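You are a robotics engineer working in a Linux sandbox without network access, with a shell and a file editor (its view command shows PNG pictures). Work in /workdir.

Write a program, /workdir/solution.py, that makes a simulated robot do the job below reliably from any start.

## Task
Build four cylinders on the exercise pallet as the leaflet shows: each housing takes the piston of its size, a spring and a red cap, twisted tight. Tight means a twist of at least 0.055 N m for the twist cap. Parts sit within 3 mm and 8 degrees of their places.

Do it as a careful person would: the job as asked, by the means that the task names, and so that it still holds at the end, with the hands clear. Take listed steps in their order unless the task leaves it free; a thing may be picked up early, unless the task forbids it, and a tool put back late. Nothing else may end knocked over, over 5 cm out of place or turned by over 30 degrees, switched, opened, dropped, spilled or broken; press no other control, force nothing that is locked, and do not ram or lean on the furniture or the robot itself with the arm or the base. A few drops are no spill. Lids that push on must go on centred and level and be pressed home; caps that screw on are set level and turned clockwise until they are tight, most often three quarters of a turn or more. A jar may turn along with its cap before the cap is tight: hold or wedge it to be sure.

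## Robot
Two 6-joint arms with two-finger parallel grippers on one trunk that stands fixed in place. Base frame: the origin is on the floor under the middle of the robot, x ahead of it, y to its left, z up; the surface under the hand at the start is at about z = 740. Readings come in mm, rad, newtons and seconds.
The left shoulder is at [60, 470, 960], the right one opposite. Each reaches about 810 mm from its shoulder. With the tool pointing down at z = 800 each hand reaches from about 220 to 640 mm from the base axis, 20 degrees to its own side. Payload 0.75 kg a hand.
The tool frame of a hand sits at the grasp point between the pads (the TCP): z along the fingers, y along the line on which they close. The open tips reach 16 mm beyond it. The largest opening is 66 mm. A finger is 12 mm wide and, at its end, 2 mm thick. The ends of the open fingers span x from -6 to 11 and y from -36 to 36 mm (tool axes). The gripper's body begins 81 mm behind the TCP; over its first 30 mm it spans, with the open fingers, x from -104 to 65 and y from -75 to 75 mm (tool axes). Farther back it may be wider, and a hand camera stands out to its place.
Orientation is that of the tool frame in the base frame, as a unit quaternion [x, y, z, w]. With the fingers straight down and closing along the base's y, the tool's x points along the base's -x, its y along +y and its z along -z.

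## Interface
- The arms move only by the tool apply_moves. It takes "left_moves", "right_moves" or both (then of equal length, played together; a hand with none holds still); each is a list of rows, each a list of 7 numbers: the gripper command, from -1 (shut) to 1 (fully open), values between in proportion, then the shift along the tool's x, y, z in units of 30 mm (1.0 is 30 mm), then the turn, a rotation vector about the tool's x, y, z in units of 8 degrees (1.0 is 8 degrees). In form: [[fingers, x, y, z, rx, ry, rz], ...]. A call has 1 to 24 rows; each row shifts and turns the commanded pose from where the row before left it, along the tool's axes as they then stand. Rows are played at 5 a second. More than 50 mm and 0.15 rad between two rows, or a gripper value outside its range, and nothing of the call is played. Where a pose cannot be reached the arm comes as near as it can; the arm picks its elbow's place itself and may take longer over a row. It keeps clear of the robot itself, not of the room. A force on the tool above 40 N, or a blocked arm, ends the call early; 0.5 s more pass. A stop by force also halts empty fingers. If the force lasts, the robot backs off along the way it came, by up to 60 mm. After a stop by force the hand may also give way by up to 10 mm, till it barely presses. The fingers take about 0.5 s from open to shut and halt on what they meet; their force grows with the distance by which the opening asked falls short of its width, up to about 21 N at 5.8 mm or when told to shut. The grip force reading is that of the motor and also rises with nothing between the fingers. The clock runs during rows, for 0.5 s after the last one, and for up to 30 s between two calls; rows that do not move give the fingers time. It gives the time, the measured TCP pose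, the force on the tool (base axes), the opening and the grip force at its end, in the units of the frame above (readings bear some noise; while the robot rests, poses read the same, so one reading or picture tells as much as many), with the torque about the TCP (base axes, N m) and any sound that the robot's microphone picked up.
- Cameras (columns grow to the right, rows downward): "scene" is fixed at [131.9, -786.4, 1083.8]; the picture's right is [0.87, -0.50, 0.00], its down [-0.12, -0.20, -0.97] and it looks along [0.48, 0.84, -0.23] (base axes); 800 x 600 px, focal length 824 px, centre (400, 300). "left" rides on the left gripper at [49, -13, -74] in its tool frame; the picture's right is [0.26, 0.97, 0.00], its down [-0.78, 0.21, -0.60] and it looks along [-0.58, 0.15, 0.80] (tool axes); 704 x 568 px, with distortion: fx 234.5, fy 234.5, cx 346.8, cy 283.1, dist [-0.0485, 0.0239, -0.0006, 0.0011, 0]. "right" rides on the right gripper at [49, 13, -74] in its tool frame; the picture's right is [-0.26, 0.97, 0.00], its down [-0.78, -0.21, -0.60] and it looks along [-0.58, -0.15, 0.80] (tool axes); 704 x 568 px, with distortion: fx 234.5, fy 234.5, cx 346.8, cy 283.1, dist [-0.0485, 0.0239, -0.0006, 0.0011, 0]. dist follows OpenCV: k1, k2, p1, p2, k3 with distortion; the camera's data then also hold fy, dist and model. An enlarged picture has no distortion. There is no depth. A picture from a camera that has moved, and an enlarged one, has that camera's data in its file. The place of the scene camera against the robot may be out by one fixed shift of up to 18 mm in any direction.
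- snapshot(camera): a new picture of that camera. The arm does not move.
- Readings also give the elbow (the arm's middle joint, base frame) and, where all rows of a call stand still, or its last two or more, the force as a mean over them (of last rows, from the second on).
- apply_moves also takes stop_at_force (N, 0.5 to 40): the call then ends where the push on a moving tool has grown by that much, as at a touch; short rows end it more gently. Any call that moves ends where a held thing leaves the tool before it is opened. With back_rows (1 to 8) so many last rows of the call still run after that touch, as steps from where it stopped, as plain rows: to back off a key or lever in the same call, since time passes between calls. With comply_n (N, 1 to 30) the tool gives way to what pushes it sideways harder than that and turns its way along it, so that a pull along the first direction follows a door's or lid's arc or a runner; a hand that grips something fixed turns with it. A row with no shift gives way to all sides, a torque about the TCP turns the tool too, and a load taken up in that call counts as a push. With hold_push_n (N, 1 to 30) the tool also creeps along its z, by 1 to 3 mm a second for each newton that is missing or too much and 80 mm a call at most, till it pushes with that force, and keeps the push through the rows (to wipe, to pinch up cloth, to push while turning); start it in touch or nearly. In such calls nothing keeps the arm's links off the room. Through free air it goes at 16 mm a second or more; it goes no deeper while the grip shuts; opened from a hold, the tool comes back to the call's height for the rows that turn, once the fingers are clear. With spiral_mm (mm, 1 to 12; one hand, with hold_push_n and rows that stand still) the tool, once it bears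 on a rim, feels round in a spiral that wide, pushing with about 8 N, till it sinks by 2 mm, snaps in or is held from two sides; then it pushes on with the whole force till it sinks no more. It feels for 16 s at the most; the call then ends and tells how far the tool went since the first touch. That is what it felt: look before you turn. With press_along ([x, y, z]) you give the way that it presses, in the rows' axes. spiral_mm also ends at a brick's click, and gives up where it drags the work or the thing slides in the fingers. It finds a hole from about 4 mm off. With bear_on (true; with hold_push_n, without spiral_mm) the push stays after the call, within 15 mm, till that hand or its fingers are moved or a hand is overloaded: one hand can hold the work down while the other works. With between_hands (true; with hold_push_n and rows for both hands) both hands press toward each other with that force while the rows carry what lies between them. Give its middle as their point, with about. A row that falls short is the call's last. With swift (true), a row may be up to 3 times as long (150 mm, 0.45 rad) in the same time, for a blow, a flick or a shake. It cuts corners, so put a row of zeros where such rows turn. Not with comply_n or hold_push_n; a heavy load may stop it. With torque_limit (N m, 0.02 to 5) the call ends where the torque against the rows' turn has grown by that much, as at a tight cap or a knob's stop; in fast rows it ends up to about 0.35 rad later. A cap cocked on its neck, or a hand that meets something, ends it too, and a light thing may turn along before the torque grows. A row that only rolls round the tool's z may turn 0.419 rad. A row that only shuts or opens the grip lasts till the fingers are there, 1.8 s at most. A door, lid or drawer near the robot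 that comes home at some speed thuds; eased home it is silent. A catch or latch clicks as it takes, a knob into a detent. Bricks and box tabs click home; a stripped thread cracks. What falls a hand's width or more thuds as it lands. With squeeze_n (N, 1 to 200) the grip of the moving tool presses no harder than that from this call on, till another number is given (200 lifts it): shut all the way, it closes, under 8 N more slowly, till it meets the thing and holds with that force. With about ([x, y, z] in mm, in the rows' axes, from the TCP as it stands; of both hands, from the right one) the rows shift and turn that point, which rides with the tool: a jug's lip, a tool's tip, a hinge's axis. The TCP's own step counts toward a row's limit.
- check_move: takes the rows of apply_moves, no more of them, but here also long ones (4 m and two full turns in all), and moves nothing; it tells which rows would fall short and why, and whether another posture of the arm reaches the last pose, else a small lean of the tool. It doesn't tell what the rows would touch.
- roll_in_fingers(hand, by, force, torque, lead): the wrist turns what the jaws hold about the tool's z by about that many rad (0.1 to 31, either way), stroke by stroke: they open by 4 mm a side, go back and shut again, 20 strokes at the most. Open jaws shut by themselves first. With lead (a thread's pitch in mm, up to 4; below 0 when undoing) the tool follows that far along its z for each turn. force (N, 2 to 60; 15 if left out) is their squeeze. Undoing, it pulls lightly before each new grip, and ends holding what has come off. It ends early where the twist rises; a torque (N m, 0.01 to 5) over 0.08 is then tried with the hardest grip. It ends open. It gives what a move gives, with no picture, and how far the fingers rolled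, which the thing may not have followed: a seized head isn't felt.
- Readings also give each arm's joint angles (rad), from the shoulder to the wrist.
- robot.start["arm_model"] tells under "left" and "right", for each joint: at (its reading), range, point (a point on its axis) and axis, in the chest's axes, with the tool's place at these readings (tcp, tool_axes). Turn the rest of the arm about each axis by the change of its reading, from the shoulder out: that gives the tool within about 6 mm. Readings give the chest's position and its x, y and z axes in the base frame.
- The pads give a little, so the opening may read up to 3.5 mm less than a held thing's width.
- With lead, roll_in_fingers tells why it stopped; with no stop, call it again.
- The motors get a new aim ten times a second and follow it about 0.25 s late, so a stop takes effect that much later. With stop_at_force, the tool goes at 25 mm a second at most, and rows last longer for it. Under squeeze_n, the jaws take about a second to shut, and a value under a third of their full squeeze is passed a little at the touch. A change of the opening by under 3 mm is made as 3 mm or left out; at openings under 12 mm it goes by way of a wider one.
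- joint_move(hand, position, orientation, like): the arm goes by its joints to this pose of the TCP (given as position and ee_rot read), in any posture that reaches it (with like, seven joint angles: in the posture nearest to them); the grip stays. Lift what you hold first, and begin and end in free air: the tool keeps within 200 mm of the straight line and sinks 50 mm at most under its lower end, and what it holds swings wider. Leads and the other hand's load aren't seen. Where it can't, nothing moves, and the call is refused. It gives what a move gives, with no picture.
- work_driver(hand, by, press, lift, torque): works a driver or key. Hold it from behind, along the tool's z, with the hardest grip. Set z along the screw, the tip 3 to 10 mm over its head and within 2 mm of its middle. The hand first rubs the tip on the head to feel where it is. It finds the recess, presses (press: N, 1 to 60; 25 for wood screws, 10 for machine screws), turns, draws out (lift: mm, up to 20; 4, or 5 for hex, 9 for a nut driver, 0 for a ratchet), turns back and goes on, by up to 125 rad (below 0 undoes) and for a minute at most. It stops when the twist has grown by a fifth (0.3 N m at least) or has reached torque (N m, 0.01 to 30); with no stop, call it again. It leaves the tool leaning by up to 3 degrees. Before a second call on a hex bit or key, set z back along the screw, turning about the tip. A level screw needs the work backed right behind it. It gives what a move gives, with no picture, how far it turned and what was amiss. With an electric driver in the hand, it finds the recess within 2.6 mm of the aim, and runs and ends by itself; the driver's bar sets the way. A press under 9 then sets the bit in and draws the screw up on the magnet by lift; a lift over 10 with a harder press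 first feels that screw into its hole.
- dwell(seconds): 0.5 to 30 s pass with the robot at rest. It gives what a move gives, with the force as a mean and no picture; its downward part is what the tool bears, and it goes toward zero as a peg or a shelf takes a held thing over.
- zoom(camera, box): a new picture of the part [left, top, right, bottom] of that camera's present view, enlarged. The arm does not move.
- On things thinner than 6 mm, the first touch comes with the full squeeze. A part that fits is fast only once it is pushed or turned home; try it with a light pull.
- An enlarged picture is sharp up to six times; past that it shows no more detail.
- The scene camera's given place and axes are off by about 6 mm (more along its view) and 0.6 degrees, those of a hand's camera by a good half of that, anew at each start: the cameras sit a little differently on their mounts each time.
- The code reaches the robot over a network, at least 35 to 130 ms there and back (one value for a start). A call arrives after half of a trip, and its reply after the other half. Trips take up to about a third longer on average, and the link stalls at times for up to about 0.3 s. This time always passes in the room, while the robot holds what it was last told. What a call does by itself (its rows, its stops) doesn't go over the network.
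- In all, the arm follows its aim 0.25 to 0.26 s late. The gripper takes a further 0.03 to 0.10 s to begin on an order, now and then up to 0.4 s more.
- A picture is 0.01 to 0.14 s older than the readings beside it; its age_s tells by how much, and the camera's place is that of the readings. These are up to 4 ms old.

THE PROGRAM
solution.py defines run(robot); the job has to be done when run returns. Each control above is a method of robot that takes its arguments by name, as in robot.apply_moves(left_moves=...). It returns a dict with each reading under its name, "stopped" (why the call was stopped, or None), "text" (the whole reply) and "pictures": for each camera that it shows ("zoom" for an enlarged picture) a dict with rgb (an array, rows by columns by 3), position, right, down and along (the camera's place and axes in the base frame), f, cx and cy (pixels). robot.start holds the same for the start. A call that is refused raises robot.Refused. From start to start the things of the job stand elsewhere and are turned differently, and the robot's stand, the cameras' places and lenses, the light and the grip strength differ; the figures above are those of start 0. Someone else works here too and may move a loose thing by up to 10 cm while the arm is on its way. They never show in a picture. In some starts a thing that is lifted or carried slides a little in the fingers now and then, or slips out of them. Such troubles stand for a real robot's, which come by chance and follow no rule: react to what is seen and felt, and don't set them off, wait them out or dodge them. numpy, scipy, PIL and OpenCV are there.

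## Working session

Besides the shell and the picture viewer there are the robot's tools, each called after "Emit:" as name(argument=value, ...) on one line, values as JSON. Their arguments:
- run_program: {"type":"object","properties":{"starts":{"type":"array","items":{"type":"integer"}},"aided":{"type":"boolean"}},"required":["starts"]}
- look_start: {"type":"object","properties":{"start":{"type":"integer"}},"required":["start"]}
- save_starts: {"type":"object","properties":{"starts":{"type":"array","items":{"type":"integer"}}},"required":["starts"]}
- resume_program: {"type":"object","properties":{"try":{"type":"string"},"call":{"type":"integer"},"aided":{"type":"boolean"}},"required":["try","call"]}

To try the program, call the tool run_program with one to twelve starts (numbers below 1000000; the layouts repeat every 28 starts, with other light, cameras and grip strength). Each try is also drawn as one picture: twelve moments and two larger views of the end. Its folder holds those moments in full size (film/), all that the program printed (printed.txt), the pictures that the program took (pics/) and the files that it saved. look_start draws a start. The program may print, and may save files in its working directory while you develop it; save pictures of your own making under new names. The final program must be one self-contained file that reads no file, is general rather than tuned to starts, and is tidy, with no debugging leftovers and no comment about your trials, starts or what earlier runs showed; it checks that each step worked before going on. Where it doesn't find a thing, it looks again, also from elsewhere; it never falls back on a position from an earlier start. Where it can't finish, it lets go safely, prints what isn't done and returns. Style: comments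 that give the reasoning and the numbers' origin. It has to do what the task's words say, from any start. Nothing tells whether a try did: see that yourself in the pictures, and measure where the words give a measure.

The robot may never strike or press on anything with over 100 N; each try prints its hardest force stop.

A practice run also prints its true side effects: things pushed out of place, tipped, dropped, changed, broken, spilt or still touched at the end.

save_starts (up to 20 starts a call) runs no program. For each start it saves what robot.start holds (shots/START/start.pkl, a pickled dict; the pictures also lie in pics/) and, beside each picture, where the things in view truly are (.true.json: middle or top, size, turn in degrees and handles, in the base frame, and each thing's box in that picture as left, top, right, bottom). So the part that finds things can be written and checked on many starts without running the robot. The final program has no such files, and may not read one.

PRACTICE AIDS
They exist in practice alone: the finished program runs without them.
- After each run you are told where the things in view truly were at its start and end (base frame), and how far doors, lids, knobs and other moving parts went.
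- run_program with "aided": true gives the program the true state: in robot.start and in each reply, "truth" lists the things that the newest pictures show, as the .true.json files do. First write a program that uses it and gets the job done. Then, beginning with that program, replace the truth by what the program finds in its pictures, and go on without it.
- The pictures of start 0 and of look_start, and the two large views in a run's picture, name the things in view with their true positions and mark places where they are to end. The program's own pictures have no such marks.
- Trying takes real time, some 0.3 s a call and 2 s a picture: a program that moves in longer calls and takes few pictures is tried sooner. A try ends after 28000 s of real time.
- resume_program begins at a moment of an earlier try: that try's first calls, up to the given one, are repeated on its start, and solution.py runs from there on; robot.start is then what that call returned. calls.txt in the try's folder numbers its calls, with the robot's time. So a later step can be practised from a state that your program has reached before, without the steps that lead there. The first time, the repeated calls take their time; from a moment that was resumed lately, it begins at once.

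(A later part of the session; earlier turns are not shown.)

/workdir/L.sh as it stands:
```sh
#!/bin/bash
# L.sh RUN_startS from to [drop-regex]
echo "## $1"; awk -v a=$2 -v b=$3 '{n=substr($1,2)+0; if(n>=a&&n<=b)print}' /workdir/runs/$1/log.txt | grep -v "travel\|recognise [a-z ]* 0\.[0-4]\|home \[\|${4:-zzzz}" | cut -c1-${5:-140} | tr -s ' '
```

Emit:
run_program(starts=[304,305,306,307,308,309,310,311,312,313,314,315], aided=true)

```text
start 304: the program ran to its end; ended at 248 s after 158 calls; force stops 0; side effects: none; picture: runs/063_start304/film.png
truly, at the start (base frame, mm): narrow housing middle [660.0, 329.0, 760.0], turned -78.0 degrees; narrow piston middle [673.0, 159.0, 752.0], turned -110.0 degrees; piston spring middle [486.0, -155.0, 756.0], turned -53.0 degrees; wide housing middle [471.0, 448.0, 758.0], turned 98.0 degrees; wide piston middle [550.0, 271.0, 760.0], turned 82.0 degrees; piston spring middle [540.0, -152.0, 756.0], turned -46.0 degrees; wide housing middle [454.0, 325.0, 758.0], turned 128.0 degrees; wide piston middle [663.0, 421.0, 760.0], turned 104.0 degrees; piston spring middle [521.0, -234.0, 756.0], turned 147.0 degrees; wide housing middle [580.0, 431.0, 760.0], turned -102.0 degrees; wide piston middle [580.0, 195.0, 760.0], turned -14.0 degrees; piston spring middle [491.0, -298.0, 756.0], turned -110.0 degrees; twist cap middle [604.0, -129.0, 762.0], turned -88.0 degrees; twist cap middle [607.0, -199.0, 762.0], turned -63.0 degrees; twist cap middle [610.0, -268.0, 762.0], turned -38.0 degrees; twist cap middle [612.0, -338.0, 762.0], turned -13.0 degrees
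truly, at the end (base frame, mm): narrow housing middle [660.0, 329.0, 760.0], turned -78.0 degrees; narrow piston middle [673.0, 159.0, 752.0], turned -110.0 degrees; wide housing middle [471.0, 448.0, 758.0], turned 98.0 degrees; wide piston middle [550.0, 271.0, 760.0], turned 82.0 degrees; piston spring middle [543.0, -151.0, 756.0], turned -46.0 degrees; wide housing middle [454.0, 325.0, 758.0], turned 128.0 degrees; wide piston middle [663.0, 421.0, 760.0], turned 104.0 degrees; piston spring middle [524.0, -233.0, 756.0], turned 146.0 degrees; wide housing middle [580.0, 431.0, 760.0], turned -102.0 degrees; piston spring middle [494.0, -297.0, 756.0], turned -110.0 degrees; twist cap middle [333.0, -462.0, 744.0], turned -121.0 degrees; twist cap middle [587.0, -228.0, 752.0], turned 142.0 degrees; twist cap middle [606.0, -260.0, 761.0], turned -39.0 degrees; twist cap middle [331.0, -549.0, 744.0], turned -101.0 degrees; hose plug middle [498.0, -523.0, 746.0], turned 90.0 degrees; hose plug middle [498.0, -487.0, 746.0], turned -90.0 degrees
stop
calls 158 real 269

start 305: the program ran to its end; ended at 218 s after 145 calls; force stops 0; side effects: none; picture: runs/063_start305/film.png
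truly, at the start (base frame, mm): narrow housing middle [523.0, 283.0, 760.0], turned 7.0 degrees; narrow piston middle [688.0, 176.0, 746.0], turned -89.0 degrees; piston spring middle [493.0, -126.0, 756.0], turned -25.0 degrees; wide housing middle [610.0, 195.0, 760.0], turned -50.0 degrees; wide piston middle [487.0, 336.0, 760.0], turned -61.0 degrees; piston spring middle [476.0, -367.0, 756.0], turned 32.0 degrees; wide housing middle [476.0, 415.0, 760.0], turned 81.0 degrees; wide piston middle [654.0, 357.0, 760.0], turned -85.0 degrees; piston spring middle [460.0, -237.0, 756.0], turned 49.0 degrees; wide housing middle [610.0, 265.0, 760.0], turned 30.0 degrees; wide piston middle [493.0, 194.0, 760.0], turned 73.0 degrees; piston spring middle [522.0, -218.0, 756.0], turned -160.0 degrees; twist cap middle [603.0, -133.0, 762.0], turned -92.0 degrees; twist cap middle [601.0, -202.0, 762.0], turned -67.0 degrees; twist cap middle [599.0, -272.0, 762.0], turned -42.0 degrees; twist cap middle [597.0, -341.0, 762.0], turned -17.0 degrees
truly, at the end (base frame, mm): narrow housing middle [523.0, 283.0, 760.0], turned 7.0 degrees; narrow piston middle [688.0, 176.0, 746.0], turned -89.0 degrees; piston spring middle [494.0, -125.0, 756.0], turned -25.0 degrees; wide housing middle [610.0, 195.0, 760.0], turned -50.0 degrees; wide piston middle [487.0, 336.0, 760.0], turned -61.0 degrees; piston spring middle [477.0, -367.0, 756.0], turned 32.0 degrees; wide housing middle [476.0, 415.0, 760.0], turned 81.0 degrees; wide piston middle [654.0, 357.0, 760.0], turned -85.0 degrees; piston spring middle [462.0, -237.0, 756.0], turned 49.0 degrees; wide housing middle [610.0, 265.0, 760.0], turned 30.0 degrees; wide piston middle [493.0, 194.0, 760.0], turned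 73.0 degrees; piston spring middle [523.0, -217.0, 756.0], turned -160.0 degrees; twist cap middle [331.0, -453.0, 744.0], turned -115.0 degrees; twist cap middle [329.0, -408.0, 744.0], turned -81.0 degrees; twist cap middle [332.0, -499.0, 744.0], turned -57.0 degrees; twist cap middle [325.0, -549.0, 744.0], turned 56.0 degrees
stop
calls 145 real 196

start 306: the program ran to its end; ended at 159 s after 109 calls; force stops 0; side effects: cy cap is still touched; picture: runs/063_start306/film.png
truly, at the start (base frame, mm): narrow housing middle [600.0, 300.0, 760.0], turned -179.0 degrees; narrow piston middle [486.0, 313.0, 760.0], turned 21.0 degrees; piston spring middle [540.0, -155.0, 756.0], turned 30.0 degrees; wide housing middle [600.0, 168.0, 760.0], turned 167.0 degrees; wide piston middle [478.0, 186.0, 760.0], turned -10.0 degrees; piston spring middle [560.0, -365.0, 756.0], turned 164.0 degrees; wide housing middle [631.0, 399.0, 760.0], turned 124.0 degrees; wide piston middle [472.0, 395.0, 760.0], turned -10.0 degrees; piston spring middle [489.0, -248.0, 756.0], turned -163.0 degrees; wide housing middle [459.0, 251.0, 759.0], turned 5.0 degrees; wide piston middle [551.0, 247.0, 760.0], turned 45.0 degrees; piston spring middle [420.0, -209.0, 748.0], turned 55.0 degrees; twist cap middle [610.0, -126.0, 762.0], turned -90.0 degrees; twist cap middle [610.0, -195.0, 762.0], turned -65.0 degrees; twist cap middle [610.0, -265.0, 762.0], turned -40.0 degrees; twist cap middle [610.0, -335.0, 762.0], turned -15.0 degrees
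truly, at the end (base frame, mm): narrow housing middle [600.0, 300.0, 760.0], turned -179.0 degrees; narrow piston middle [486.0, 313.0, 760.0], turned 21.0 degrees; piston spring middle [541.0, -155.0, 756.0], turned 30.0 degrees; wide housing middle [600.0, 168.0, 760.0], turned 167.0 degrees; wide piston middle [478.0, 186.0, 760.0], turned -10.0 degrees; piston spring middle [560.0, -365.0, 756.0], turned 164.0 degrees; wide housing middle [631.0, 399.0, 760.0], turned 124.0 degrees; wide piston middle [472.0, 395.0, 760.0], turned -10.0 degrees; piston spring middle [490.0, -248.0, 756.0], turned -163.0 degrees; wide housing middle [459.0, 251.0, 759.0], turned 5.0 degrees; wide piston middle [551.0, 247.0, 760.0], turned 45.0 degrees; piston spring middle [420.0, -209.0, 748.0], turned 55.0 degrees; twist cap middle [368.0, -450.0, 860.0], turned -119.0 degrees; twist cap middle [340.0, -412.0, 744.0], turned -79.0 degrees; twist cap middle [611.0, -265.0, 762.0], turned -40.0 degrees; twist cap middle [610.0, -335.0, 762.0], turned -15.0 degrees
 67, in call
           ~~~~~~~~~~~~^^
Refused: it found no way there; nothing moved

calls 109 real 155

start 307: the program ran to its end; ended at 237 s after 155 calls; force stops 0; side effects: none; picture: runs/063_start307/film.png
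truly, at the start (base frame, mm): narrow housing middle [455.0, 193.0, 758.0], turned 67.0 degrees; narrow piston middle [596.0, 406.0, 760.0], turned -110.0 degrees; piston spring middle [464.0, -390.0, 747.0], turned 167.0 degrees; wide housing middle [610.0, 196.0, 760.0], turned -50.0 degrees; wide piston middle [496.0, 396.0, 760.0], turned 24.0 degrees; piston spring middle [554.0, -228.0, 756.0], turned -144.0 degrees; wide housing middle [461.0, 308.0, 760.0], turned -131.0 degrees; wide piston middle [559.0, 380.0, 760.0], turned -71.0 degrees; piston spring middle [481.0, -265.0, 756.0], turned 4.0 degrees; wide housing middle [540.0, 254.0, 760.0], turned -109.0 degrees; wide piston middle [453.0, 418.0, 755.0], turned 95.0 degrees; piston spring middle [397.0, -304.0, 748.0], turned -169.0 degrees; twist cap middle [626.0, -138.0, 762.0], turned -94.0 degrees; twist cap middle [622.0, -208.0, 762.0], turned -69.0 degrees; twist cap middle [617.0, -277.0, 762.0], turned -44.0 degrees; twist cap middle [613.0, -347.0, 762.0], turned -19.0 degrees
truly, at the end (base frame, mm): narrow housing middle [455.0, 193.0, 758.0], turned 67.0 degrees; narrow piston middle [596.0, 406.0, 760.0], turned -110.0 degrees; piston spring middle [464.0, -390.0, 747.0], turned 167.0 degrees; wide housing middle [610.0, 196.0, 760.0], turned -50.0 degrees; wide piston middle [496.0, 396.0, 760.0], turned 24.0 degrees; piston spring middle [556.0, -227.0, 756.0], turned -144.0 degrees; wide housing middle [461.0, 308.0, 760.0], turned -131.0 degrees; wide piston middle [559.0, 380.0, 760.0], turned -71.0 degrees; piston spring middle [482.0, -265.0, 756.0], turned 4.0 degrees; wide housing middle [540.0, 254.0, 760.0], turned -109.0 degrees; wide piston middle [453.0, 418.0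, 755.0], turned 95.0 degrees; piston spring middle [397.0, -304.0, 748.0], turned -169.0 degrees; twist cap middle [559.0, -343.0, 752.0], turned 8.0 degrees; twist cap middle [328.0, -415.0, 744.0], turned -81.0 degrees; twist cap middle [328.0, -510.0, 744.0], turned 69.0 degrees; twist cap middle [331.0, -556.0, 744.0], turned 36.0 degrees
stop
calls 155 real 210

start 308: the program ran to its end; ended at 202 s after 110 calls; force stops 0; side effects: none; picture: runs/063_start308/film.png
truly, at the start (base frame, mm): narrow housing middle [678.0, 380.0, 757.0], turned -113.0 degrees; narrow piston middle [486.0, 362.0, 760.0], turned -126.0 degrees; piston spring middle [691.0, -351.0, 747.0], turned -92.0 degrees; wide housing middle [556.0, 338.0, 760.0], turned -47.0 degrees; wide piston middle [480.0, 419.0, 760.0], turned 178.0 degrees; piston spring middle [562.0, -361.0, 756.0], turned 169.0 degrees; wide housing middle [634.0, 450.0, 758.0], turned -96.0 degrees; wide piston middle [469.0, 323.0, 760.0], turned 77.0 degrees; piston spring middle [407.0, -256.0, 748.0], turned -173.0 degrees; wide housing middle [525.0, 189.0, 760.0], turned -11.0 degrees; wide piston middle [656.0, 317.0, 760.0], turned -78.0 degrees; piston spring middle [513.0, -224.0, 756.0], turned 100.0 degrees; twist cap middle [611.0, -140.0, 762.0], turned -89.0 degrees; twist cap middle [611.0, -210.0, 762.0], turned -64.0 degrees; twist cap middle [612.0, -279.0, 762.0], turned -39.0 degrees; twist cap middle [613.0, -349.0, 762.0], turned -14.0 degrees
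truly, at the end (base frame, mm): narrow housing middle [678.0, 380.0, 757.0], turned -113.0 degrees; narrow piston middle [486.0, 362.0, 760.0], turned -126.0 degrees; piston spring middle [691.0, -351.0, 747.0], turned -92.0 degrees; wide housing middle [556.0, 338.0, 760.0], turned -47.0 degrees; wide piston middle [480.0, 419.0, 760.0], turned 178.0 degrees; piston spring middle [564.0, -360.0, 756.0], turned 169.0 degrees; wide housing middle [634.0, 450.0, 758.0], turned -96.0 degrees; wide piston middle [469.0, 323.0, 760.0], turned 77.0 degrees; wide housing middle [525.0, 189.0, 760.0], turned -11.0 degrees; wide piston middle [656.0, 317.0, 760.0], turned -78.0 degrees; piston spring middle [515.0, -223.0, 756.0], turned 100.0 degrees; twist cap middle [591.0, -307.0, 752.0], turned -102.0 degrees; twist cap middle [328.0, -411.0, 744.0], turned -79.0 degrees; twist cap middle [332.0, -504.0, 744.0], turned -63.0 degrees; twist cap middle [334.0, -552.0, 744.0], turned 45.0 degrees; hose plug middle [498.0, -523.0, 746.0], turned 90.0 degrees
stop
calls 110 real 193

start 309: the program ran to its end; ended at 210 s after 113 calls; force stops 0; side effects: none; picture: runs/063_start309/film.png
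truly, at the start (base frame, mm): narrow housing middle [635.0, 418.0, 760.0], turned 81.0 degrees; narrow piston middle [485.0, 358.0, 760.0], turned 154.0 degrees; piston spring middle [504.0, -177.0, 756.0], turned -130.0 degrees; wide housing middle [483.0, 230.0, 760.0], turned -176.0 degrees; wide piston middle [677.0, 251.0, 755.0], turned 124.0 degrees; piston spring middle [553.0, -330.0, 756.0], turned -79.0 degrees; wide housing middle [542.0, 342.0, 760.0], turned -61.0 degrees; wide piston middle [612.0, 284.0, 760.0], turned -90.0 degrees; piston spring middle [498.0, -277.0, 756.0], turned 136.0 degrees; wide housing middle [629.0, 190.0, 760.0], turned 35.0 degrees; wide piston middle [454.0, 440.0, 755.0], turned -48.0 degrees; piston spring middle [483.0, -233.0, 756.0], turned -29.0 degrees; twist cap middle [602.0, -132.0, 762.0], turned -88.0 degrees; twist cap middle [604.0, -201.0, 762.0], turned -63.0 degrees; twist cap middle [606.0, -271.0, 762.0], turned -38.0 degrees; twist cap middle [608.0, -341.0, 762.0], turned -13.0 degrees
truly, at the end (base frame, mm): narrow housing middle [635.0, 418.0, 760.0], turned 81.0 degrees; narrow piston middle [485.0, 358.0, 760.0], turned 154.0 degrees; piston spring middle [505.0, -177.0, 756.0], turned -130.0 degrees; wide housing middle [483.0, 230.0, 760.0], turned -176.0 degrees; wide piston middle [677.0, 251.0, 755.0], turned 124.0 degrees; piston spring middle [554.0, -337.0, 756.0], turned -74.0 degrees; wide housing middle [542.0, 342.0, 760.0], turned -61.0 degrees; wide piston middle [612.0, 284.0, 760.0], turned -90.0 degrees; piston spring middle [499.0, -277.0, 756.0], turned 136.0 degrees; wide housing middle [629.0, 190.0, 760.0], turned 35.0 degrees; wide piston middle [454.0, 440.0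, 755.0], turned -48.0 degrees; piston spring middle [484.0, -234.0, 756.0], turned -28.0 degrees; twist cap middle [549.0, -310.0, 752.0], turned -16.0 degrees; twist cap middle [331.0, -415.0, 744.0], turned -93.0 degrees; twist cap middle [332.0, -508.0, 744.0], turned -55.0 degrees; twist cap middle [332.0, -558.0, 744.0], turned -102.0 degrees
stop
calls 113 real 196

start 310: the program ran to its end; ended at 210 s after 115 calls; force stops 0; side effects: cy cap is still touched; picture: runs/063_start310/film.png
truly, at the start (base frame, mm): narrow housing middle [467.0, 232.0, 760.0], turned -71.0 degrees; narrow piston middle [621.0, 329.0, 760.0], turned 71.0 degrees; piston spring middle [646.0, -358.0, 756.0], turned -17.0 degrees; wide housing middle [645.0, 200.0, 760.0], turned 97.0 degrees; wide piston middle [453.0, 423.0, 755.0], turned -127.0 degrees; piston spring middle [476.0, -188.0, 756.0], turned -70.0 degrees; wide housing middle [452.0, 307.0, 757.0], turned 48.0 degrees; wide piston middle [589.0, 133.0, 747.0], turned 16.0 degrees; piston spring middle [495.0, -289.0, 756.0], turned -100.0 degrees; wide housing middle [671.0, 272.0, 759.0], turned -4.0 degrees; wide piston middle [621.0, 276.0, 760.0], turned -168.0 degrees; piston spring middle [457.0, -351.0, 756.0], turned -36.0 degrees; twist cap middle [599.0, -134.0, 762.0], turned -91.0 degrees; twist cap middle [598.0, -204.0, 762.0], turned -66.0 degrees; twist cap middle [597.0, -274.0, 762.0], turned -41.0 degrees; twist cap middle [595.0, -343.0, 762.0], turned -16.0 degrees
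truly, at the end (base frame, mm): narrow housing middle [467.0, 232.0, 760.0], turned -71.0 degrees; narrow piston middle [621.0, 329.0, 760.0], turned 71.0 degrees; piston spring middle [648.0, -358.0, 756.0], turned -17.0 degrees; wide housing middle [645.0, 200.0, 760.0], turned 97.0 degrees; wide piston middle [453.0, 423.0, 755.0], turned -127.0 degrees; wide housing middle [452.0, 307.0, 757.0], turned 48.0 degrees; piston spring middle [497.0, -289.0, 756.0], turned -100.0 degrees; wide housing middle [671.0, 272.0, 759.0], turned -4.0 degrees; wide piston middle [621.0, 276.0, 760.0], turned -168.0 degrees; piston spring middle [459.0, -352.0, 756.0], turned -36.0 degrees; twist cap middle [536.0, -327.0, 752.0], turned 23.0 degrees; twist cap middle [335.0, -412.0, 744.0], turned -114.0 degrees; twist cap middle [353.0, -493.0, 744.0], turned -60.0 degrees; twist cap middle [597.0, -344.0, 762.0], turned -16.0 degrees; hose plug middle [498.0, -422.0, 746.0], turned -90.0 degrees; air hose middle [601.0, -440.0, 743.0]
t); arm=job.arm
    ~~~~~~~~^^^^^^^^^^^^^
  File "/workdir/src/i_job.py", line 262, in take
    self.room.loose.remove(part)
    ~~~~~~~~~~~~~~~~~~~~~~^^^^^^
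ValueError: list.remove(x): x not in list

calls 115 real 219

start 311: the program ran to its end; ended at 154 s after 84 calls; force stops 0; side effects: none; picture: runs/063_start311/film.png
truly, at the start (base frame, mm): narrow housing middle [456.0, 254.0, 758.0], turned 127.0 degrees; narrow piston middle [639.0, 257.0, 760.0], turned -16.0 degrees; piston spring middle [673.0, -90.0, 748.0], turned 0.0 degrees; wide housing middle [601.0, 170.0, 760.0], turned -77.0 degrees; wide piston middle [438.0, 315.0, 747.0], turned 39.0 degrees; piston spring middle [558.0, -171.0, 756.0], turned -122.0 degrees; wide housing middle [483.0, 424.0, 760.0], turned -31.0 degrees; wide piston middle [587.0, 469.0, 748.0], turned -35.0 degrees; piston spring middle [427.0, -280.0, 748.0], turned -157.0 degrees; wide housing middle [604.0, 324.0, 760.0], turned 118.0 degrees; wide piston middle [566.0, 253.0, 760.0], turned -173.0 degrees; piston spring middle [472.0, -233.0, 756.0], turned -53.0 degrees; twist cap middle [610.0, -126.0, 762.0], turned -90.0 degrees; twist cap middle [610.0, -195.0, 762.0], turned -65.0 degrees; twist cap middle [610.0, -265.0, 762.0], turned -40.0 degrees; twist cap middle [610.0, -334.0, 762.0], turned -15.0 degrees
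truly, at the end (base frame, mm): narrow housing middle [456.0, 254.0, 758.0], turned 127.0 degrees; narrow piston middle [639.0, 257.0, 760.0], turned -16.0 degrees; piston spring middle [674.0, -90.0, 748.0], turned 0.0 degrees; wide housing middle [601.0, 170.0, 760.0], turned -77.0 degrees; wide piston middle [438.0, 315.0, 747.0], turned 39.0 degrees; piston spring middle [560.0, -170.0, 756.0], turned -122.0 degrees; wide housing middle [483.0, 424.0, 760.0], turned -31.0 degrees; wide piston middle [587.0, 469.0, 748.0], turned -35.0 degrees; piston spring middle [427.0, -280.0, 748.0], turned -157.0 degrees; wide housing middle [604.0, 324.0, 760.0], turned 118.0 degrees; wide piston middle [566.0, 253.0, 760.0], turned -173.0 degrees; piston spring middle [473.0, -232.0, 756.0], turned -53.0 degrees; twist cap middle [590.0, -310.0, 752.0], turned -78.0 degrees; twist cap middle [607.0, -275.0, 761.0], turned -42.0 degrees; twist cap middle [611.0, -334.0, 762.0], turned -15.0 degrees; cap board middle [567.0, -229.0, 753.0], turned -90.0 degrees
stop
calls 84 real 160

start 312: the program ran to its end; ended at 215 s after 114 calls; force stops 0; side effects: none; picture: runs/063_start312/film.png
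truly, at the start (base frame, mm): narrow housing middle [455.0, 279.0, 758.0], turned 122.0 degrees; narrow piston middle [508.0, 368.0, 760.0], turned -172.0 degrees; piston spring middle [498.0, -116.0, 756.0], turned 151.0 degrees; wide housing middle [628.0, 250.0, 760.0], turned 34.0 degrees; wide piston middle [530.0, 221.0, 760.0], turned -94.0 degrees; piston spring middle [495.0, -155.0, 756.0], turned 178.0 degrees; wide housing middle [459.0, 399.0, 758.0], turned -102.0 degrees; wide piston middle [571.0, 471.0, 747.0], turned -4.0 degrees; piston spring middle [434.0, -257.0, 748.0], turned -125.0 degrees; wide housing middle [609.0, 361.0, 760.0], turned 136.0 degrees; wide piston middle [663.0, 329.0, 760.0], turned -113.0 degrees; piston spring middle [504.0, -228.0, 756.0], turned 165.0 degrees; twist cap middle [610.0, -126.0, 762.0], turned -90.0 degrees; twist cap middle [610.0, -195.0, 762.0], turned -65.0 degrees; twist cap middle [610.0, -265.0, 762.0], turned -40.0 degrees; twist cap middle [610.0, -335.0, 762.0], turned -15.0 degrees
truly, at the end (base frame, mm): narrow housing middle [455.0, 279.0, 758.0], turned 122.0 degrees; narrow piston middle [508.0, 368.0, 760.0], turned -172.0 degrees; piston spring middle [500.0, -115.0, 756.0], turned 151.0 degrees; wide housing middle [628.0, 250.0, 760.0], turned 34.0 degrees; wide piston middle [530.0, 221.0, 760.0], turned -94.0 degrees; piston spring middle [497.0, -154.0, 756.0], turned 178.0 degrees; wide housing middle [459.0, 399.0, 758.0], turned -102.0 degrees; wide piston middle [571.0, 471.0, 747.0], turned -4.0 degrees; piston spring middle [434.0, -257.0, 748.0], turned -125.0 degrees; wide housing middle [609.0, 361.0, 760.0], turned 136.0 degrees; wide piston middle [663.0, 329.0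, 760.0], turned -113.0 degrees; piston spring middle [506.0, -227.0, 756.0], turned 165.0 degrees; twist cap middle [582.0, -305.0, 752.0], turned -99.0 degrees; twist cap middle [324.0, -418.0, 744.0], turned -80.0 degrees; twist cap middle [326.0, -514.0, 744.0], turned 75.0 degrees; twist cap middle [323.0, -558.0, 744.0], turned 54.0 degrees
stop
calls 114 real 197

start 313: the program ran to its end; ended at 210 s after 114 calls; force stops 0; side effects: cy cap on the floor; picture: runs/063_start313/film.png
truly, at the start (base frame, mm): narrow housing middle [472.0, 412.0, 760.0], turned -54.0 degrees; narrow piston middle [663.0, 258.0, 760.0], turned -127.0 degrees; piston spring middle [483.0, -118.0, 756.0], turned -39.0 degrees; wide housing middle [555.0, 312.0, 760.0], turned -9.0 degrees; wide piston middle [506.0, 475.0, 760.0], turned 77.0 degrees; piston spring middle [559.0, -175.0, 756.0], turned 170.0 degrees; wide housing middle [638.0, 211.0, 760.0], turned 100.0 degrees; wide piston middle [508.0, 241.0, 760.0], turned -144.0 degrees; piston spring middle [479.0, -279.0, 756.0], turned 90.0 degrees; wide housing middle [472.0, 323.0, 760.0], turned -27.0 degrees; wide piston middle [548.0, 519.0, 747.0], turned 0.0 degrees; piston spring middle [519.0, -173.0, 756.0], turned 70.0 degrees; twist cap middle [614.0, -79.0, 762.0], turned -94.0 degrees; twist cap middle [610.0, -148.0, 762.0], turned -69.0 degrees; twist cap middle [605.0, -218.0, 762.0], turned -44.0 degrees; twist cap middle [601.0, -287.0, 762.0], turned -19.0 degrees
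truly, at the end (base frame, mm): narrow housing middle [472.0, 412.0, 760.0], turned -54.0 degrees; narrow piston middle [663.0, 258.0, 760.0], turned -127.0 degrees; piston spring middle [484.0, -117.0, 756.0], turned -39.0 degrees; wide housing middle [555.0, 312.0, 760.0], turned -9.0 degrees; wide piston middle [506.0, 475.0, 760.0], turned 77.0 degrees; piston spring middle [561.0, -174.0, 756.0], turned 170.0 degrees; wide housing middle [638.0, 211.0, 760.0], turned 100.0 degrees; wide piston middle [508.0, 241.0, 760.0], turned -144.0 degrees; piston spring middle [480.0, -278.0, 756.0], turned 90.0 degrees; wide housing middle [472.0, 323.0, 760.0], turned -27.0 degrees; wide piston middle [548.0, 519.0, 747.0], turned 0.0 degrees; piston spring middle [521.0, -172.0, 756.0], turned 69.0 degrees; twist cap middle [579.0, -247.0, 752.0], turned -84.0 degrees; twist cap middle [328.0, -413.0, 744.0], turned -69.0 degrees; twist cap middle [328.0, -500.0, 744.0], turned -70.0 degrees; twist cap middle [-175.0, -542.0, 4.0], turned 117.0 degrees
stop
calls 114 real 205

start 314: the program ran to its end; ended at 203 s after 107 calls; force stops 0; side effects: none; picture: runs/063_start314/film.png
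truly, at the start (base frame, mm): narrow housing middle [534.0, 274.0, 760.0], turned 76.0 degrees; narrow piston middle [458.0, 213.0, 746.0], turned -53.0 degrees; piston spring middle [666.0, -68.0, 747.0], turned -6.0 degrees; wide housing middle [549.0, 426.0, 760.0], turned 33.0 degrees; wide piston middle [456.0, 439.0, 755.0], turned -18.0 degrees; piston spring middle [663.0, -251.0, 756.0], turned 169.0 degrees; wide housing middle [632.0, 377.0, 760.0], turned 165.0 degrees; wide piston middle [597.0, 237.0, 760.0], turned 100.0 degrees; piston spring middle [442.0, -214.0, 747.0], turned 92.0 degrees; wide housing middle [640.0, 307.0, 760.0], turned -4.0 degrees; wide piston middle [483.0, 398.0, 760.0], turned 158.0 degrees; piston spring middle [448.0, -287.0, 747.0], turned 92.0 degrees; twist cap middle [610.0, -126.0, 762.0], turned -90.0 degrees; twist cap middle [610.0, -195.0, 762.0], turned -65.0 degrees; twist cap middle [610.0, -265.0, 762.0], turned -40.0 degrees; twist cap middle [610.0, -335.0, 762.0], turned -15.0 degrees
truly, at the end (base frame, mm): narrow housing middle [534.0, 274.0, 760.0], turned 76.0 degrees; narrow piston middle [458.0, 213.0, 746.0], turned -53.0 degrees; piston spring middle [666.0, -68.0, 747.0], turned -6.0 degrees; wide housing middle [549.0, 426.0, 760.0], turned 33.0 degrees; wide piston middle [456.0, 439.0, 755.0], turned -18.0 degrees; piston spring middle [665.0, -252.0, 756.0], turned 169.0 degrees; wide housing middle [632.0, 377.0, 760.0], turned 165.0 degrees; wide piston middle [597.0, 237.0, 760.0], turned 100.0 degrees; piston spring middle [442.0, -214.0, 747.0], turned 92.0 degrees; wide housing middle [640.0, 307.0, 760.0], turned -4.0 degrees; wide piston middle [483.0, 398.0, 760.0], turned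 158.0 degrees; piston spring middle [448.0, -287.0, 747.0], turned 92.0 degrees; twist cap middle [536.0, -326.0, 755.0], turned 122.0 degrees; twist cap middle [334.0, -416.0, 744.0], turned -95.0 degrees; twist cap middle [336.0, -502.0, 744.0], turned -77.0 degrees; twist cap middle [341.0, -557.0, 744.0], turned -120.0 degrees
stop
calls 107 real 181

start 315: the program ran to its end; ended at 196 s after 110 calls; force stops 0; side effects: none; picture: runs/063_start315/film.png
truly, at the start (base frame, mm): narrow housing middle [466.0, 450.0, 758.0], turned 1.0 degrees; narrow piston middle [691.0, 281.0, 746.0], turned 90.0 degrees; piston spring middle [565.0, -287.0, 756.0], turned 83.0 degrees; wide housing middle [637.0, 196.0, 760.0], turned 174.0 degrees; wide piston middle [602.0, 262.0, 760.0], turned -33.0 degrees; piston spring middle [495.0, -167.0, 756.0], turned -9.0 degrees; wide housing middle [619.0, 349.0, 760.0], turned -70.0 degrees; wide piston middle [435.0, 383.0, 747.0], turned -94.0 degrees; piston spring middle [518.0, -255.0, 756.0], turned 90.0 degrees; wide housing middle [457.0, 201.0, 759.0], turned 91.0 degrees; wide piston middle [476.0, 264.0, 760.0], turned 27.0 degrees; piston spring middle [465.0, -315.0, 747.0], turned -105.0 degrees; twist cap middle [624.0, -135.0, 762.0], turned -89.0 degrees; twist cap middle [625.0, -205.0, 762.0], turned -64.0 degrees; twist cap middle [626.0, -274.0, 762.0], turned -39.0 degrees; twist cap middle [628.0, -344.0, 762.0], turned -14.0 degrees
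truly, at the end (base frame, mm): narrow housing middle [466.0, 450.0, 758.0], turned 1.0 degrees; narrow piston middle [691.0, 281.0, 746.0], turned 90.0 degrees; piston spring middle [566.0, -286.0, 756.0], turned 83.0 degrees; wide housing middle [637.0, 196.0, 760.0], turned 174.0 degrees; wide piston middle [602.0, 262.0, 760.0], turned -33.0 degrees; piston spring middle [497.0, -166.0, 756.0], turned -9.0 degrees; wide housing middle [619.0, 349.0, 760.0], turned -70.0 degrees; wide piston middle [435.0, 383.0, 747.0], turned -94.0 degrees; piston spring middle [520.0, -254.0, 756.0], turned 90.0 degrees; wide housing middle [457.0, 201.0, 759.0], turned 91.0 degrees; wide piston middle [476.0, 264.0, 760.0], turned 27.0 degrees; piston spring middle [465.0, -315.0, 747.0], turned -105.0 degrees; twist cap middle [573.0, -330.0, 752.0], turned 4.0 degrees; twist cap middle [319.0, -419.0, 744.0], turned -78.0 degrees; twist cap middle [318.0, -506.0, 744.0], turned -56.0 degrees; twist cap middle [320.0, -558.0, 744.0], turned 46.0 degrees
stop
calls 110 real 191
```

```bash
cd /workdir && for s in 304 305 307; do grep "TRACE" runs/063_start$s/log.txt | head -3| cut -c1-170; done; for d in runs/063_*; do echo "${d: -3} $(grep 'RES\|STOPPED' $d/log.txt | cut -d' ' -f3- | sed 's/right//;s/w 38.*//' | cut -c1-46 | tr -s ' ' | tr '\n' '|')"; done
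```

```text
#59 TRACE -0.4,-0.0,-0.2 -0.3,-0.5,-0.2 2.2,-0.6,7.7 3.6,-0.2,12.6 4.0,0.1,19.8 4.0,0.1,24.4 3.4,0.4,28.2 3.4,0.4,31.5 2.2,0.2,34.8 2.3,0.3,35.1
#87 TRACE 1.1,0.8,1.5 1.5,0.9,1.9 3.9,1.1,7.5 6.1,1.0,15.3 -1.3,-1.1,11.4 -0.2,-1.2,17.2 -0.7,-1.4,20.1 -0.8,-1.3,25.2 1.4,-1.0,31.4 1.5,-1.0,31.9
#152 TRACE 3.2,-0.0,2.9 3.6,0.2,3.2 4.1,-0.3,4.9 6.8,-0.5,12.5 0.6,2.0,14.1 -0.6,2.4,18.2 -1.1,2.6,21.7 -1.3,2.6,26.0 -1.9,2.6,30.8 -2.0,2.7,31.0
#60 TRACE 0.3,-1.0,0.4 0.6,-0.7,0.8 2.3,0.1,7.2 4.6,0.2,14.4 1.5,1.6,18.4 0.8,1.4,20.7 0.5,1.5,24.3 0.4,1.4,28.4 0.2,1.5,32.5 0.4,1.5,32.9
#85 TRACE 0.3,0.8,0.3 1.0,0.4,0.9 2.6,0.5,6.7 5.2,0.1,15.2 -0.4,1.0,14.2 -0.5,1.0,18.5 -0.9,0.7,22.2 -1.2,1.0,26.0 -1.0,0.8,29.5 -1.0,0.8,30.5
#112 TRACE 0.3,-0.2,1.1 0.5,-0.1,1.4 2.9,-0.1,7.3 5.2,-0.1,14.0 1.2,-0.2,16.5 1.2,-1.0,19.7 1.5,-1.3,23.9 2.1,-1.3,29.1 1.3,-1.9,32.3 1.4,-2.0,32.7
#60 TRACE 0.1,0.1,-0.0 0.5,0.8,0.0 2.5,0.9,5.8 5.5,1.3,14.9 3.3,2.1,20.2 2.0,2.0,22.3 1.8,1.9,26.9 1.5,1.6,30.0 0.3,1.5,31.7 0.6,1.6,32.2
#85 TRACE -0.1,-0.4,0.1 0.2,-0.3,0.4 1.5,-0.9,5.0 4.3,-1.3,13.9 -1.7,0.3,12.4 -2.6,0.5,16.4 -2.8,0.5,19.5 -2.6,0.5,23.3 -1.3,0.2,30.3 -1.1,0.0,30.8
#121 TRACE 0.0,0.0,0.0 -0.3,0.1,0.5 2.2,-0.1,5.6 4.2,0.3,13.2 -0.5,-1.7,13.4 -1.3,-1.6,15.3 -0.3,-1.9,18.8 -0.3,-1.8,23.3 -0.4,-2.1,27.8 -0.2,-2.0,28.3
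304  29 [ 0.9 -1.9] [-2.6 -1.7] |stopped in row 9 ( hand): the held thing left |MISHAP stopped in row 9 ( hand): the held thin| 34 [ 0. -2.8] [-0.5 -2.7] |MISHAP the red cap is not where it was| 42 [-0.9 -1.6] [ 4.6 -1. ] w 37.90|
305  29 [ 1.3 -3.9] [ 0.8 -3.9] | 29 [ 0.3 -1.8] [-0.3 -2.2] | 19 [-1.2 -3.1] [-1.5 -3.2] | 39 [-0.6 -2.2] [-1.3 -2.5] |
306  30 [ 0.5 -1.5] [-0.7 -2.1] | 30 [ 1. -4.1] [ 1.4 -4.4] |MISHAP the arm fell short|MISHAP the arm fell short| note('RES MISHAP',e); job.recover()|
307  29 [-0.4 -2.2] [-1.2 -1.9] | 34 [ 0.4 -3. ] [-0.7 -3.4] |MISHAP the arm fell short| 20 [-0.4 -2.5] [ 0.1 -3.2] | 40 [-0.4 -1.8] [-1.5 -1.4] |
308  30 [ 0.9 -2.5] [ 0.8 -3.1] | 29 [-0.5 -2.7] [-0.7 -3. ] |MISHAP the arm fell short| 19 [ 1.4 -2.7] [ 0.8 -2.7] | 40 [-0.8 -2.9] [-0.9 -2.8] |
309  29 [ 0.8 -3.1] [ 0.3 -3.3] | 29 [ 1.2 -3.2] [ 0.8 -3.5] |MISHAP the arm fell short| 18 [-0.7 -2.4] [-1.1 -2.7] | 40 [-0.1 -2.8] [-1. -3.1] |
310  29 [ 0.5 -3.4] [-0.3 -3.7] | 29 [ 2. -3.] [ 1.6 -3.4] |MISHAP the arm fell short| 18 [-0.9 -2. ] [-1.6 -1.7] |stopped in row 24 ( hand): the held thing left|MISHAP stopped in row 24 ( hand): the held thi|
311  30 [ 0.4 -3.8] [-1.1 -3.7] | 32 [ 1.9 -3.1] [ 0.9 -2.8] |MISHAP the arm fell short|MISHAP the arm fell short|MISHAP the arm fell short|
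312  29 [ 2.3 -3.5] [ 1.4 -3.6] | 34 [ 3.4 -3.7] [ 0.8 -2.3] |MISHAP the arm fell short| 20 [-0.7 -2.6] [ 0.3 -3. ] | 40 [ 1.7 -3.4] [ 1.7 -3.6] |
313  39 [ 2. -3.1] [ 0.8 -2.6] | 40 [ 2. -3.7] [ 1.5 -3.8] |MISHAP the arm fell short| 24 [ 1.3 -3.3] [ 0.8 -3.8] | 45 [ 2.3 -2.3] [ 1.8 -2.7] |
314  29 [ 2.6 -4.3] [ 1.2 -4.7] | 29 [ 1.3 -4.5] [ 0.9 -4.4] |MISHAP the arm fell short| 19 [ 0.1 -3.4] [-0.6 -3.5] | 39 [ 0.2 -2.3] [-2.3 -1.2] |
315  34 [ 1.9 -5. ] [ 1.2 -4.7] | 34 [ 1.6 -4.2] [ 0.5 -4.6] |MISHAP the arm fell short| 19 [ 0.8 -5.3] [ 0.7 -5.2] | 39 [ 0.5 -3.7] [ 0.5 -4.1] |
```

```bash
cd /workdir && cat t64.py | head -20; python3 t64.py 2 062 | cut -c1-200 | awk 'NR%4==0 || /-[0-9.]+ *$/ || /spare -/' | head -24; ./L.sh 062_start292 505 840 'lower\|housing 0\|cap 0\|held\|seated' 110 | cut -c1-100 | head -24
```

```text
import re,glob,sys
for f in sum((sorted(glob.glob(f'runs/{r}_*/log.txt')) for r in sys.argv[2:]),[]):
    low=[];step=None
    for l in open(f):
        if '=====' in l: w=l.split(); step=w[2]; pocket=w[3][0]+w[4][0]
        if ' held ' in l and 'pitch' in l: pitch=l.split('pitch')[1].split()[0][:2]
        if ' lower ' in l: low.append(','.join('%.1f'%float(x) for x in re.findall(r'-?\d+\.\d*',l.split('lower')[1])))
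        if '  down ' in l and low:
            if step==sys.argv[1]: print(f[14:17],l.split()[0],pocket,pitch,' '.join(low))
            low=[]
292 #578 fl 20 -0.0,-0.6,29.4,0.0 -0.0,-0.7,28.0,0.6 -0.2,0.2,24.9,-0.5 0.3,0.2,22.8,-0.6 0.9,0.1,20.8,-0.6
292 #938 nr 44 -1.1,-0.5,30.9,0.0 -1.1,-0.6,30.0,1.1 -0.8,-0.6,26.6,-0.3 0.2,-0.1,25.7,0.9 1.7,-0.1,25.9,3.0 1.0,-0.3,21.0,0.1 0.8,-0.4,20.5,0.6
293 #397 fl 20 -0.9,-0.0,29.1,0.0 -0.2,-0.0,27.0,-0.1 -0.0,0.0,25.6,0.5 0.3,0.0,24.0,0.9 0.6,0.1,19.8,-1.3
293 #429 fr 29 -1.0,-0.1,30.3,0.0 -0.4,-0.0,27.7,-0.6 -0.7,0.1,25.9,-0.4 0.4,0.0,25.8,1.5 1.4,0.2,26.0,3.7 0.7,0.2,19.4,-0.9
293 #459 nl 29 -0.7,-0.4,30.7,0.0 -0.2,-0.4,27.8,-0.9 0.3,-0.4,26.5,-0.2 0.4,-0.4,24.3,-0.4 1.7,-0.4,22.3,-0.4 1.9,-0.2,20.1,-0.9
293 #488 nr 20 -0.4,-0.8,30.1,0.0 -0.0,-0.3,28.4,0.3 0.4,-0.3,26.5,0.4 0.8,0.0,23.9,-0.2 0.8,0.1,21.8,-0.3 1.4,0.5,20.4,-0.4
295 #575 fr 30 -1.1,-0.1,30.0,0.0 -0.3,-0.1,29.9,1.9 -0.3,0.0,28.3,2.3 -0.5,0.1,25.2,-0.5 -0.2,0.5,24.2,0.5 0.4,0.4,20.9,-0.8
295 #638 nr 44 -1.1,-0.0,29.5,0.0 -1.0,0.6,26.8,-0.7 -1.4,0.7,25.0,-0.5 1.4,-0.0,22.2,-1.3 1.4,0.4,20.6,-1.2
296 #498 fr 29 -0.4,0.2,30.8,0.0 -0.0,0.4,28.4,-0.4 1.3,0.2,27.2,0.4 2.5,0.4,27.6,2.9 2.6,0.4,26.8,4.1 4.1,0.4,26.2,5.4
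297 #431 fl 40 -1.2,0.1,29.6,0.0 -1.3,0.1,28.1,0.5 -1.5,0.1,27.2,1.7 0.7,0.4,26.4,1.1 0.7,0.3,26.1,2.8 0.0,0.4,22.0,0.7 0.8,0.5,20.1,0.3
298 #322 fl 20 0.1,-0.3,30.9,0.0 0.5,-0.3,27.8,-1.1 0.6,-0.3,26.1,-0.8 1.4,-0.2,24.8,-0.1 2.1,-0.4,23.9,1.0 1.9,-0.1,21.6,0.7 1.5,-0.1,19.0,-0.8
298 #352 fr 31 -0.4,-1.0,30.9,0.0 0.5,-1.0,29.0,0.1 0.6,-0.1,26.8,-0.0 0.9,-0.1,26.3,1.5 0.7,-0.1,23.8,1.0 1.4,-0.2,19.5,-1.4
299 #425 fl 18 -0.9,-0.1,29.8,0.0 -1.5,0.1,28.2,0.4 -1.9,-0.1,26.3,0.5 0.6,0.1,24.2,0.4 1.2,-0.2,23.2,1.4 0.6,0.2,19.4,-0.4
299 #456 fr 29 -1.0,-0.0,29.6,0.0 -0.9,-0.1,28.7,1.1 -1.1,0.2,26.2,0.6 0.1,0.3,22.3,-1.3 -0.3,0.3,20.2,-1.6
299 #514 nr 15 -0.3,-0.7,30.5,0.0 -0.3,0.2,28.6,0.1 0.3,0.5,27.4,0.9 0.4,0.5,25.0,0.5 0.9,0.4,23.2,0.7 1.3,0.5,20.5,-0.0
300 #349 fl 20 -0.9,-0.7,30.7,0.0 -1.2,-0.1,28.8,0.1 -0.2,-0.3,28.2,1.5 1.0,0.2,26.3,-0.1 0.7,0.2,24.1,-0.3 1.3,0.3,21.7,-0.7 2.1,0.3,22.0,0.8 2.2,0.3,20.0,0.3
300 #379 fr 30 -0.7,-1.3,29.5,0.0 -0.8,-0.5,27.0,-0.5 -0.9,-0.5,26.5,1.0 -0.9,-0.3,22.7,-0.8 0.0,-0.4,20.2,-1.3
300 #403 nl 25 -1.1,-0.4,29.2,0.0 -0.7,0.4,27.1,-0.1 -0.6,0.2,25.7,0.5 -0.6,0.2,21.9,-1.3 -0.3,0.2,20.6,-1.1
301 #344 fl 19 -0.6,-0.6,30.3,0.0 -0.0,-0.5,27.7,-0.6 -0.4,-0.5,25.8,-0.5 0.5,-0.5,24.1,-0.2 0.3,-0.5,21.2,-1.0 0.4,-0.4,20.9,-0.3 1.1,0.4,21.2,0.9 0.6,0.6,17.9,-1.3
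302 #410 fr 30 -0.6,-0.2,28.7,0.0 -0.6,-0.2,27.1,0.4 -0.3,-0.1,24.8,0.1 -0.2,-0.3,23.0,0.3 -0.2,-0.2,19.5,-1.2
302 #446 nl 24 -0.7,-0.7,29.1,0.0 -0.7,-0.6,28.4,1.3 -0.3,-0.1,25.4,0.3 1.2,-0.2,25.5,2.4 0.4,-0.0,20.1,-1.0
303 #467 fr 30 0.1,-1.0,30.4,0.0 0.1,-1.0,29.9,1.5 -0.5,0.5,25.9,-0.4 -0.4,0.5,24.0,-0.3 0.2,0.5,20.8,-1.5
303 #618 nl 29 0.1,-0.8,29.9,0.0 0.2,-0.8,29.7,1.8 -0.3,-0.6,26.0,0.1 0.5,-0.5,25.4,1.5 0.3,-0.3,20.8,-1.1
303 #756 nr 10 -0.1,-1.2,30.0,0.0 -0.2,-0.5,27.9,-0.1 0.7,0.0,27.6,1.6 1.5,-0.1,27.3,3.3 1.3,0.3,22.1,0.1 1.9,0.4,21.6,1.2 1.7,0.3,19.1,-0.2
## 062_start292
#510 astray 0.24 [ 1.1 -1.2 18.1] tilt 11.80
#513 recognise black spring 0.82 [551.8 127.6 743.9] tilt 89.69 low 736.95 out True
#527 recognise black spring 0.81 [552.4 127. 744. ] tilt 89.97 low 737.20 out True
#537 grasp left cost 34.35 lean 20.00 pitch 94.71 way [ 0.3 -0.1 -1. ] span 19 open 35
#539 watch black spring 0.58 moved [-0.4 -1.1 -1.1] tilt 89.49 low 738.69
#543 watch black spring 0.45 moved [-0.1 -0.2 0.4] tilt 89.57 low 739.40
#544 shut miss [ 0.3 0.1 -0.7] w 16.80
#550 set down -0.28 tilt 96.18
#558 recognise black spring 0.83 [348.2 29.7 746.7] tilt 0.70 low 737.90 out True
#558 grasp left cost 0.51 lean 20.00 pitch 20.00 way [ 0.5 -0.4 -1. ] span 14 open 30
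#560 watch black spring 0.88 moved [-0.9 0.5 1.7] tilt 0.06 low 739.69
#563 watch black spring 0.82 moved [-0.1 0. 0.2] tilt 0.19 low 739.88
#564 shut miss [ 0.2 -1.1 -0.3] w 14.00
#578 down [ 0.9 0.1 20.8] spare 2.99 tilt [-7.3 -0.3]
#582 ===== 2 far right t 1123 real 1802
#588 recognise black spring 0.88 [334.3 93.7 744.1] tilt 90.45 low 737.15 out True
#590 grasp left cost 14.65 lean 35.45 pitch 55.00 way [ 0.5 -0.4 -1. ] span 14 open 30
#592 watch black spring 0.87 moved [-0.3 -0. -1.8] tilt 90.09 low 738.26
#596 watch black spring 0.78 moved [-0.4 -0.1 -0.1] tilt 90.12 low 738.81
#597 shut miss [-0.2 1.5 0.4] w 13.70
#604 set down 0.46 tilt 6.35
#615 recognise black spring 0.81 [343.6 98.5 747.6] tilt 0.33 low 738.87 out True
#616 grasp right cost 0.37 lean 30.00 pitch 30.00 way [ 0.1 0.6 -1. ] span 14 open 30
```

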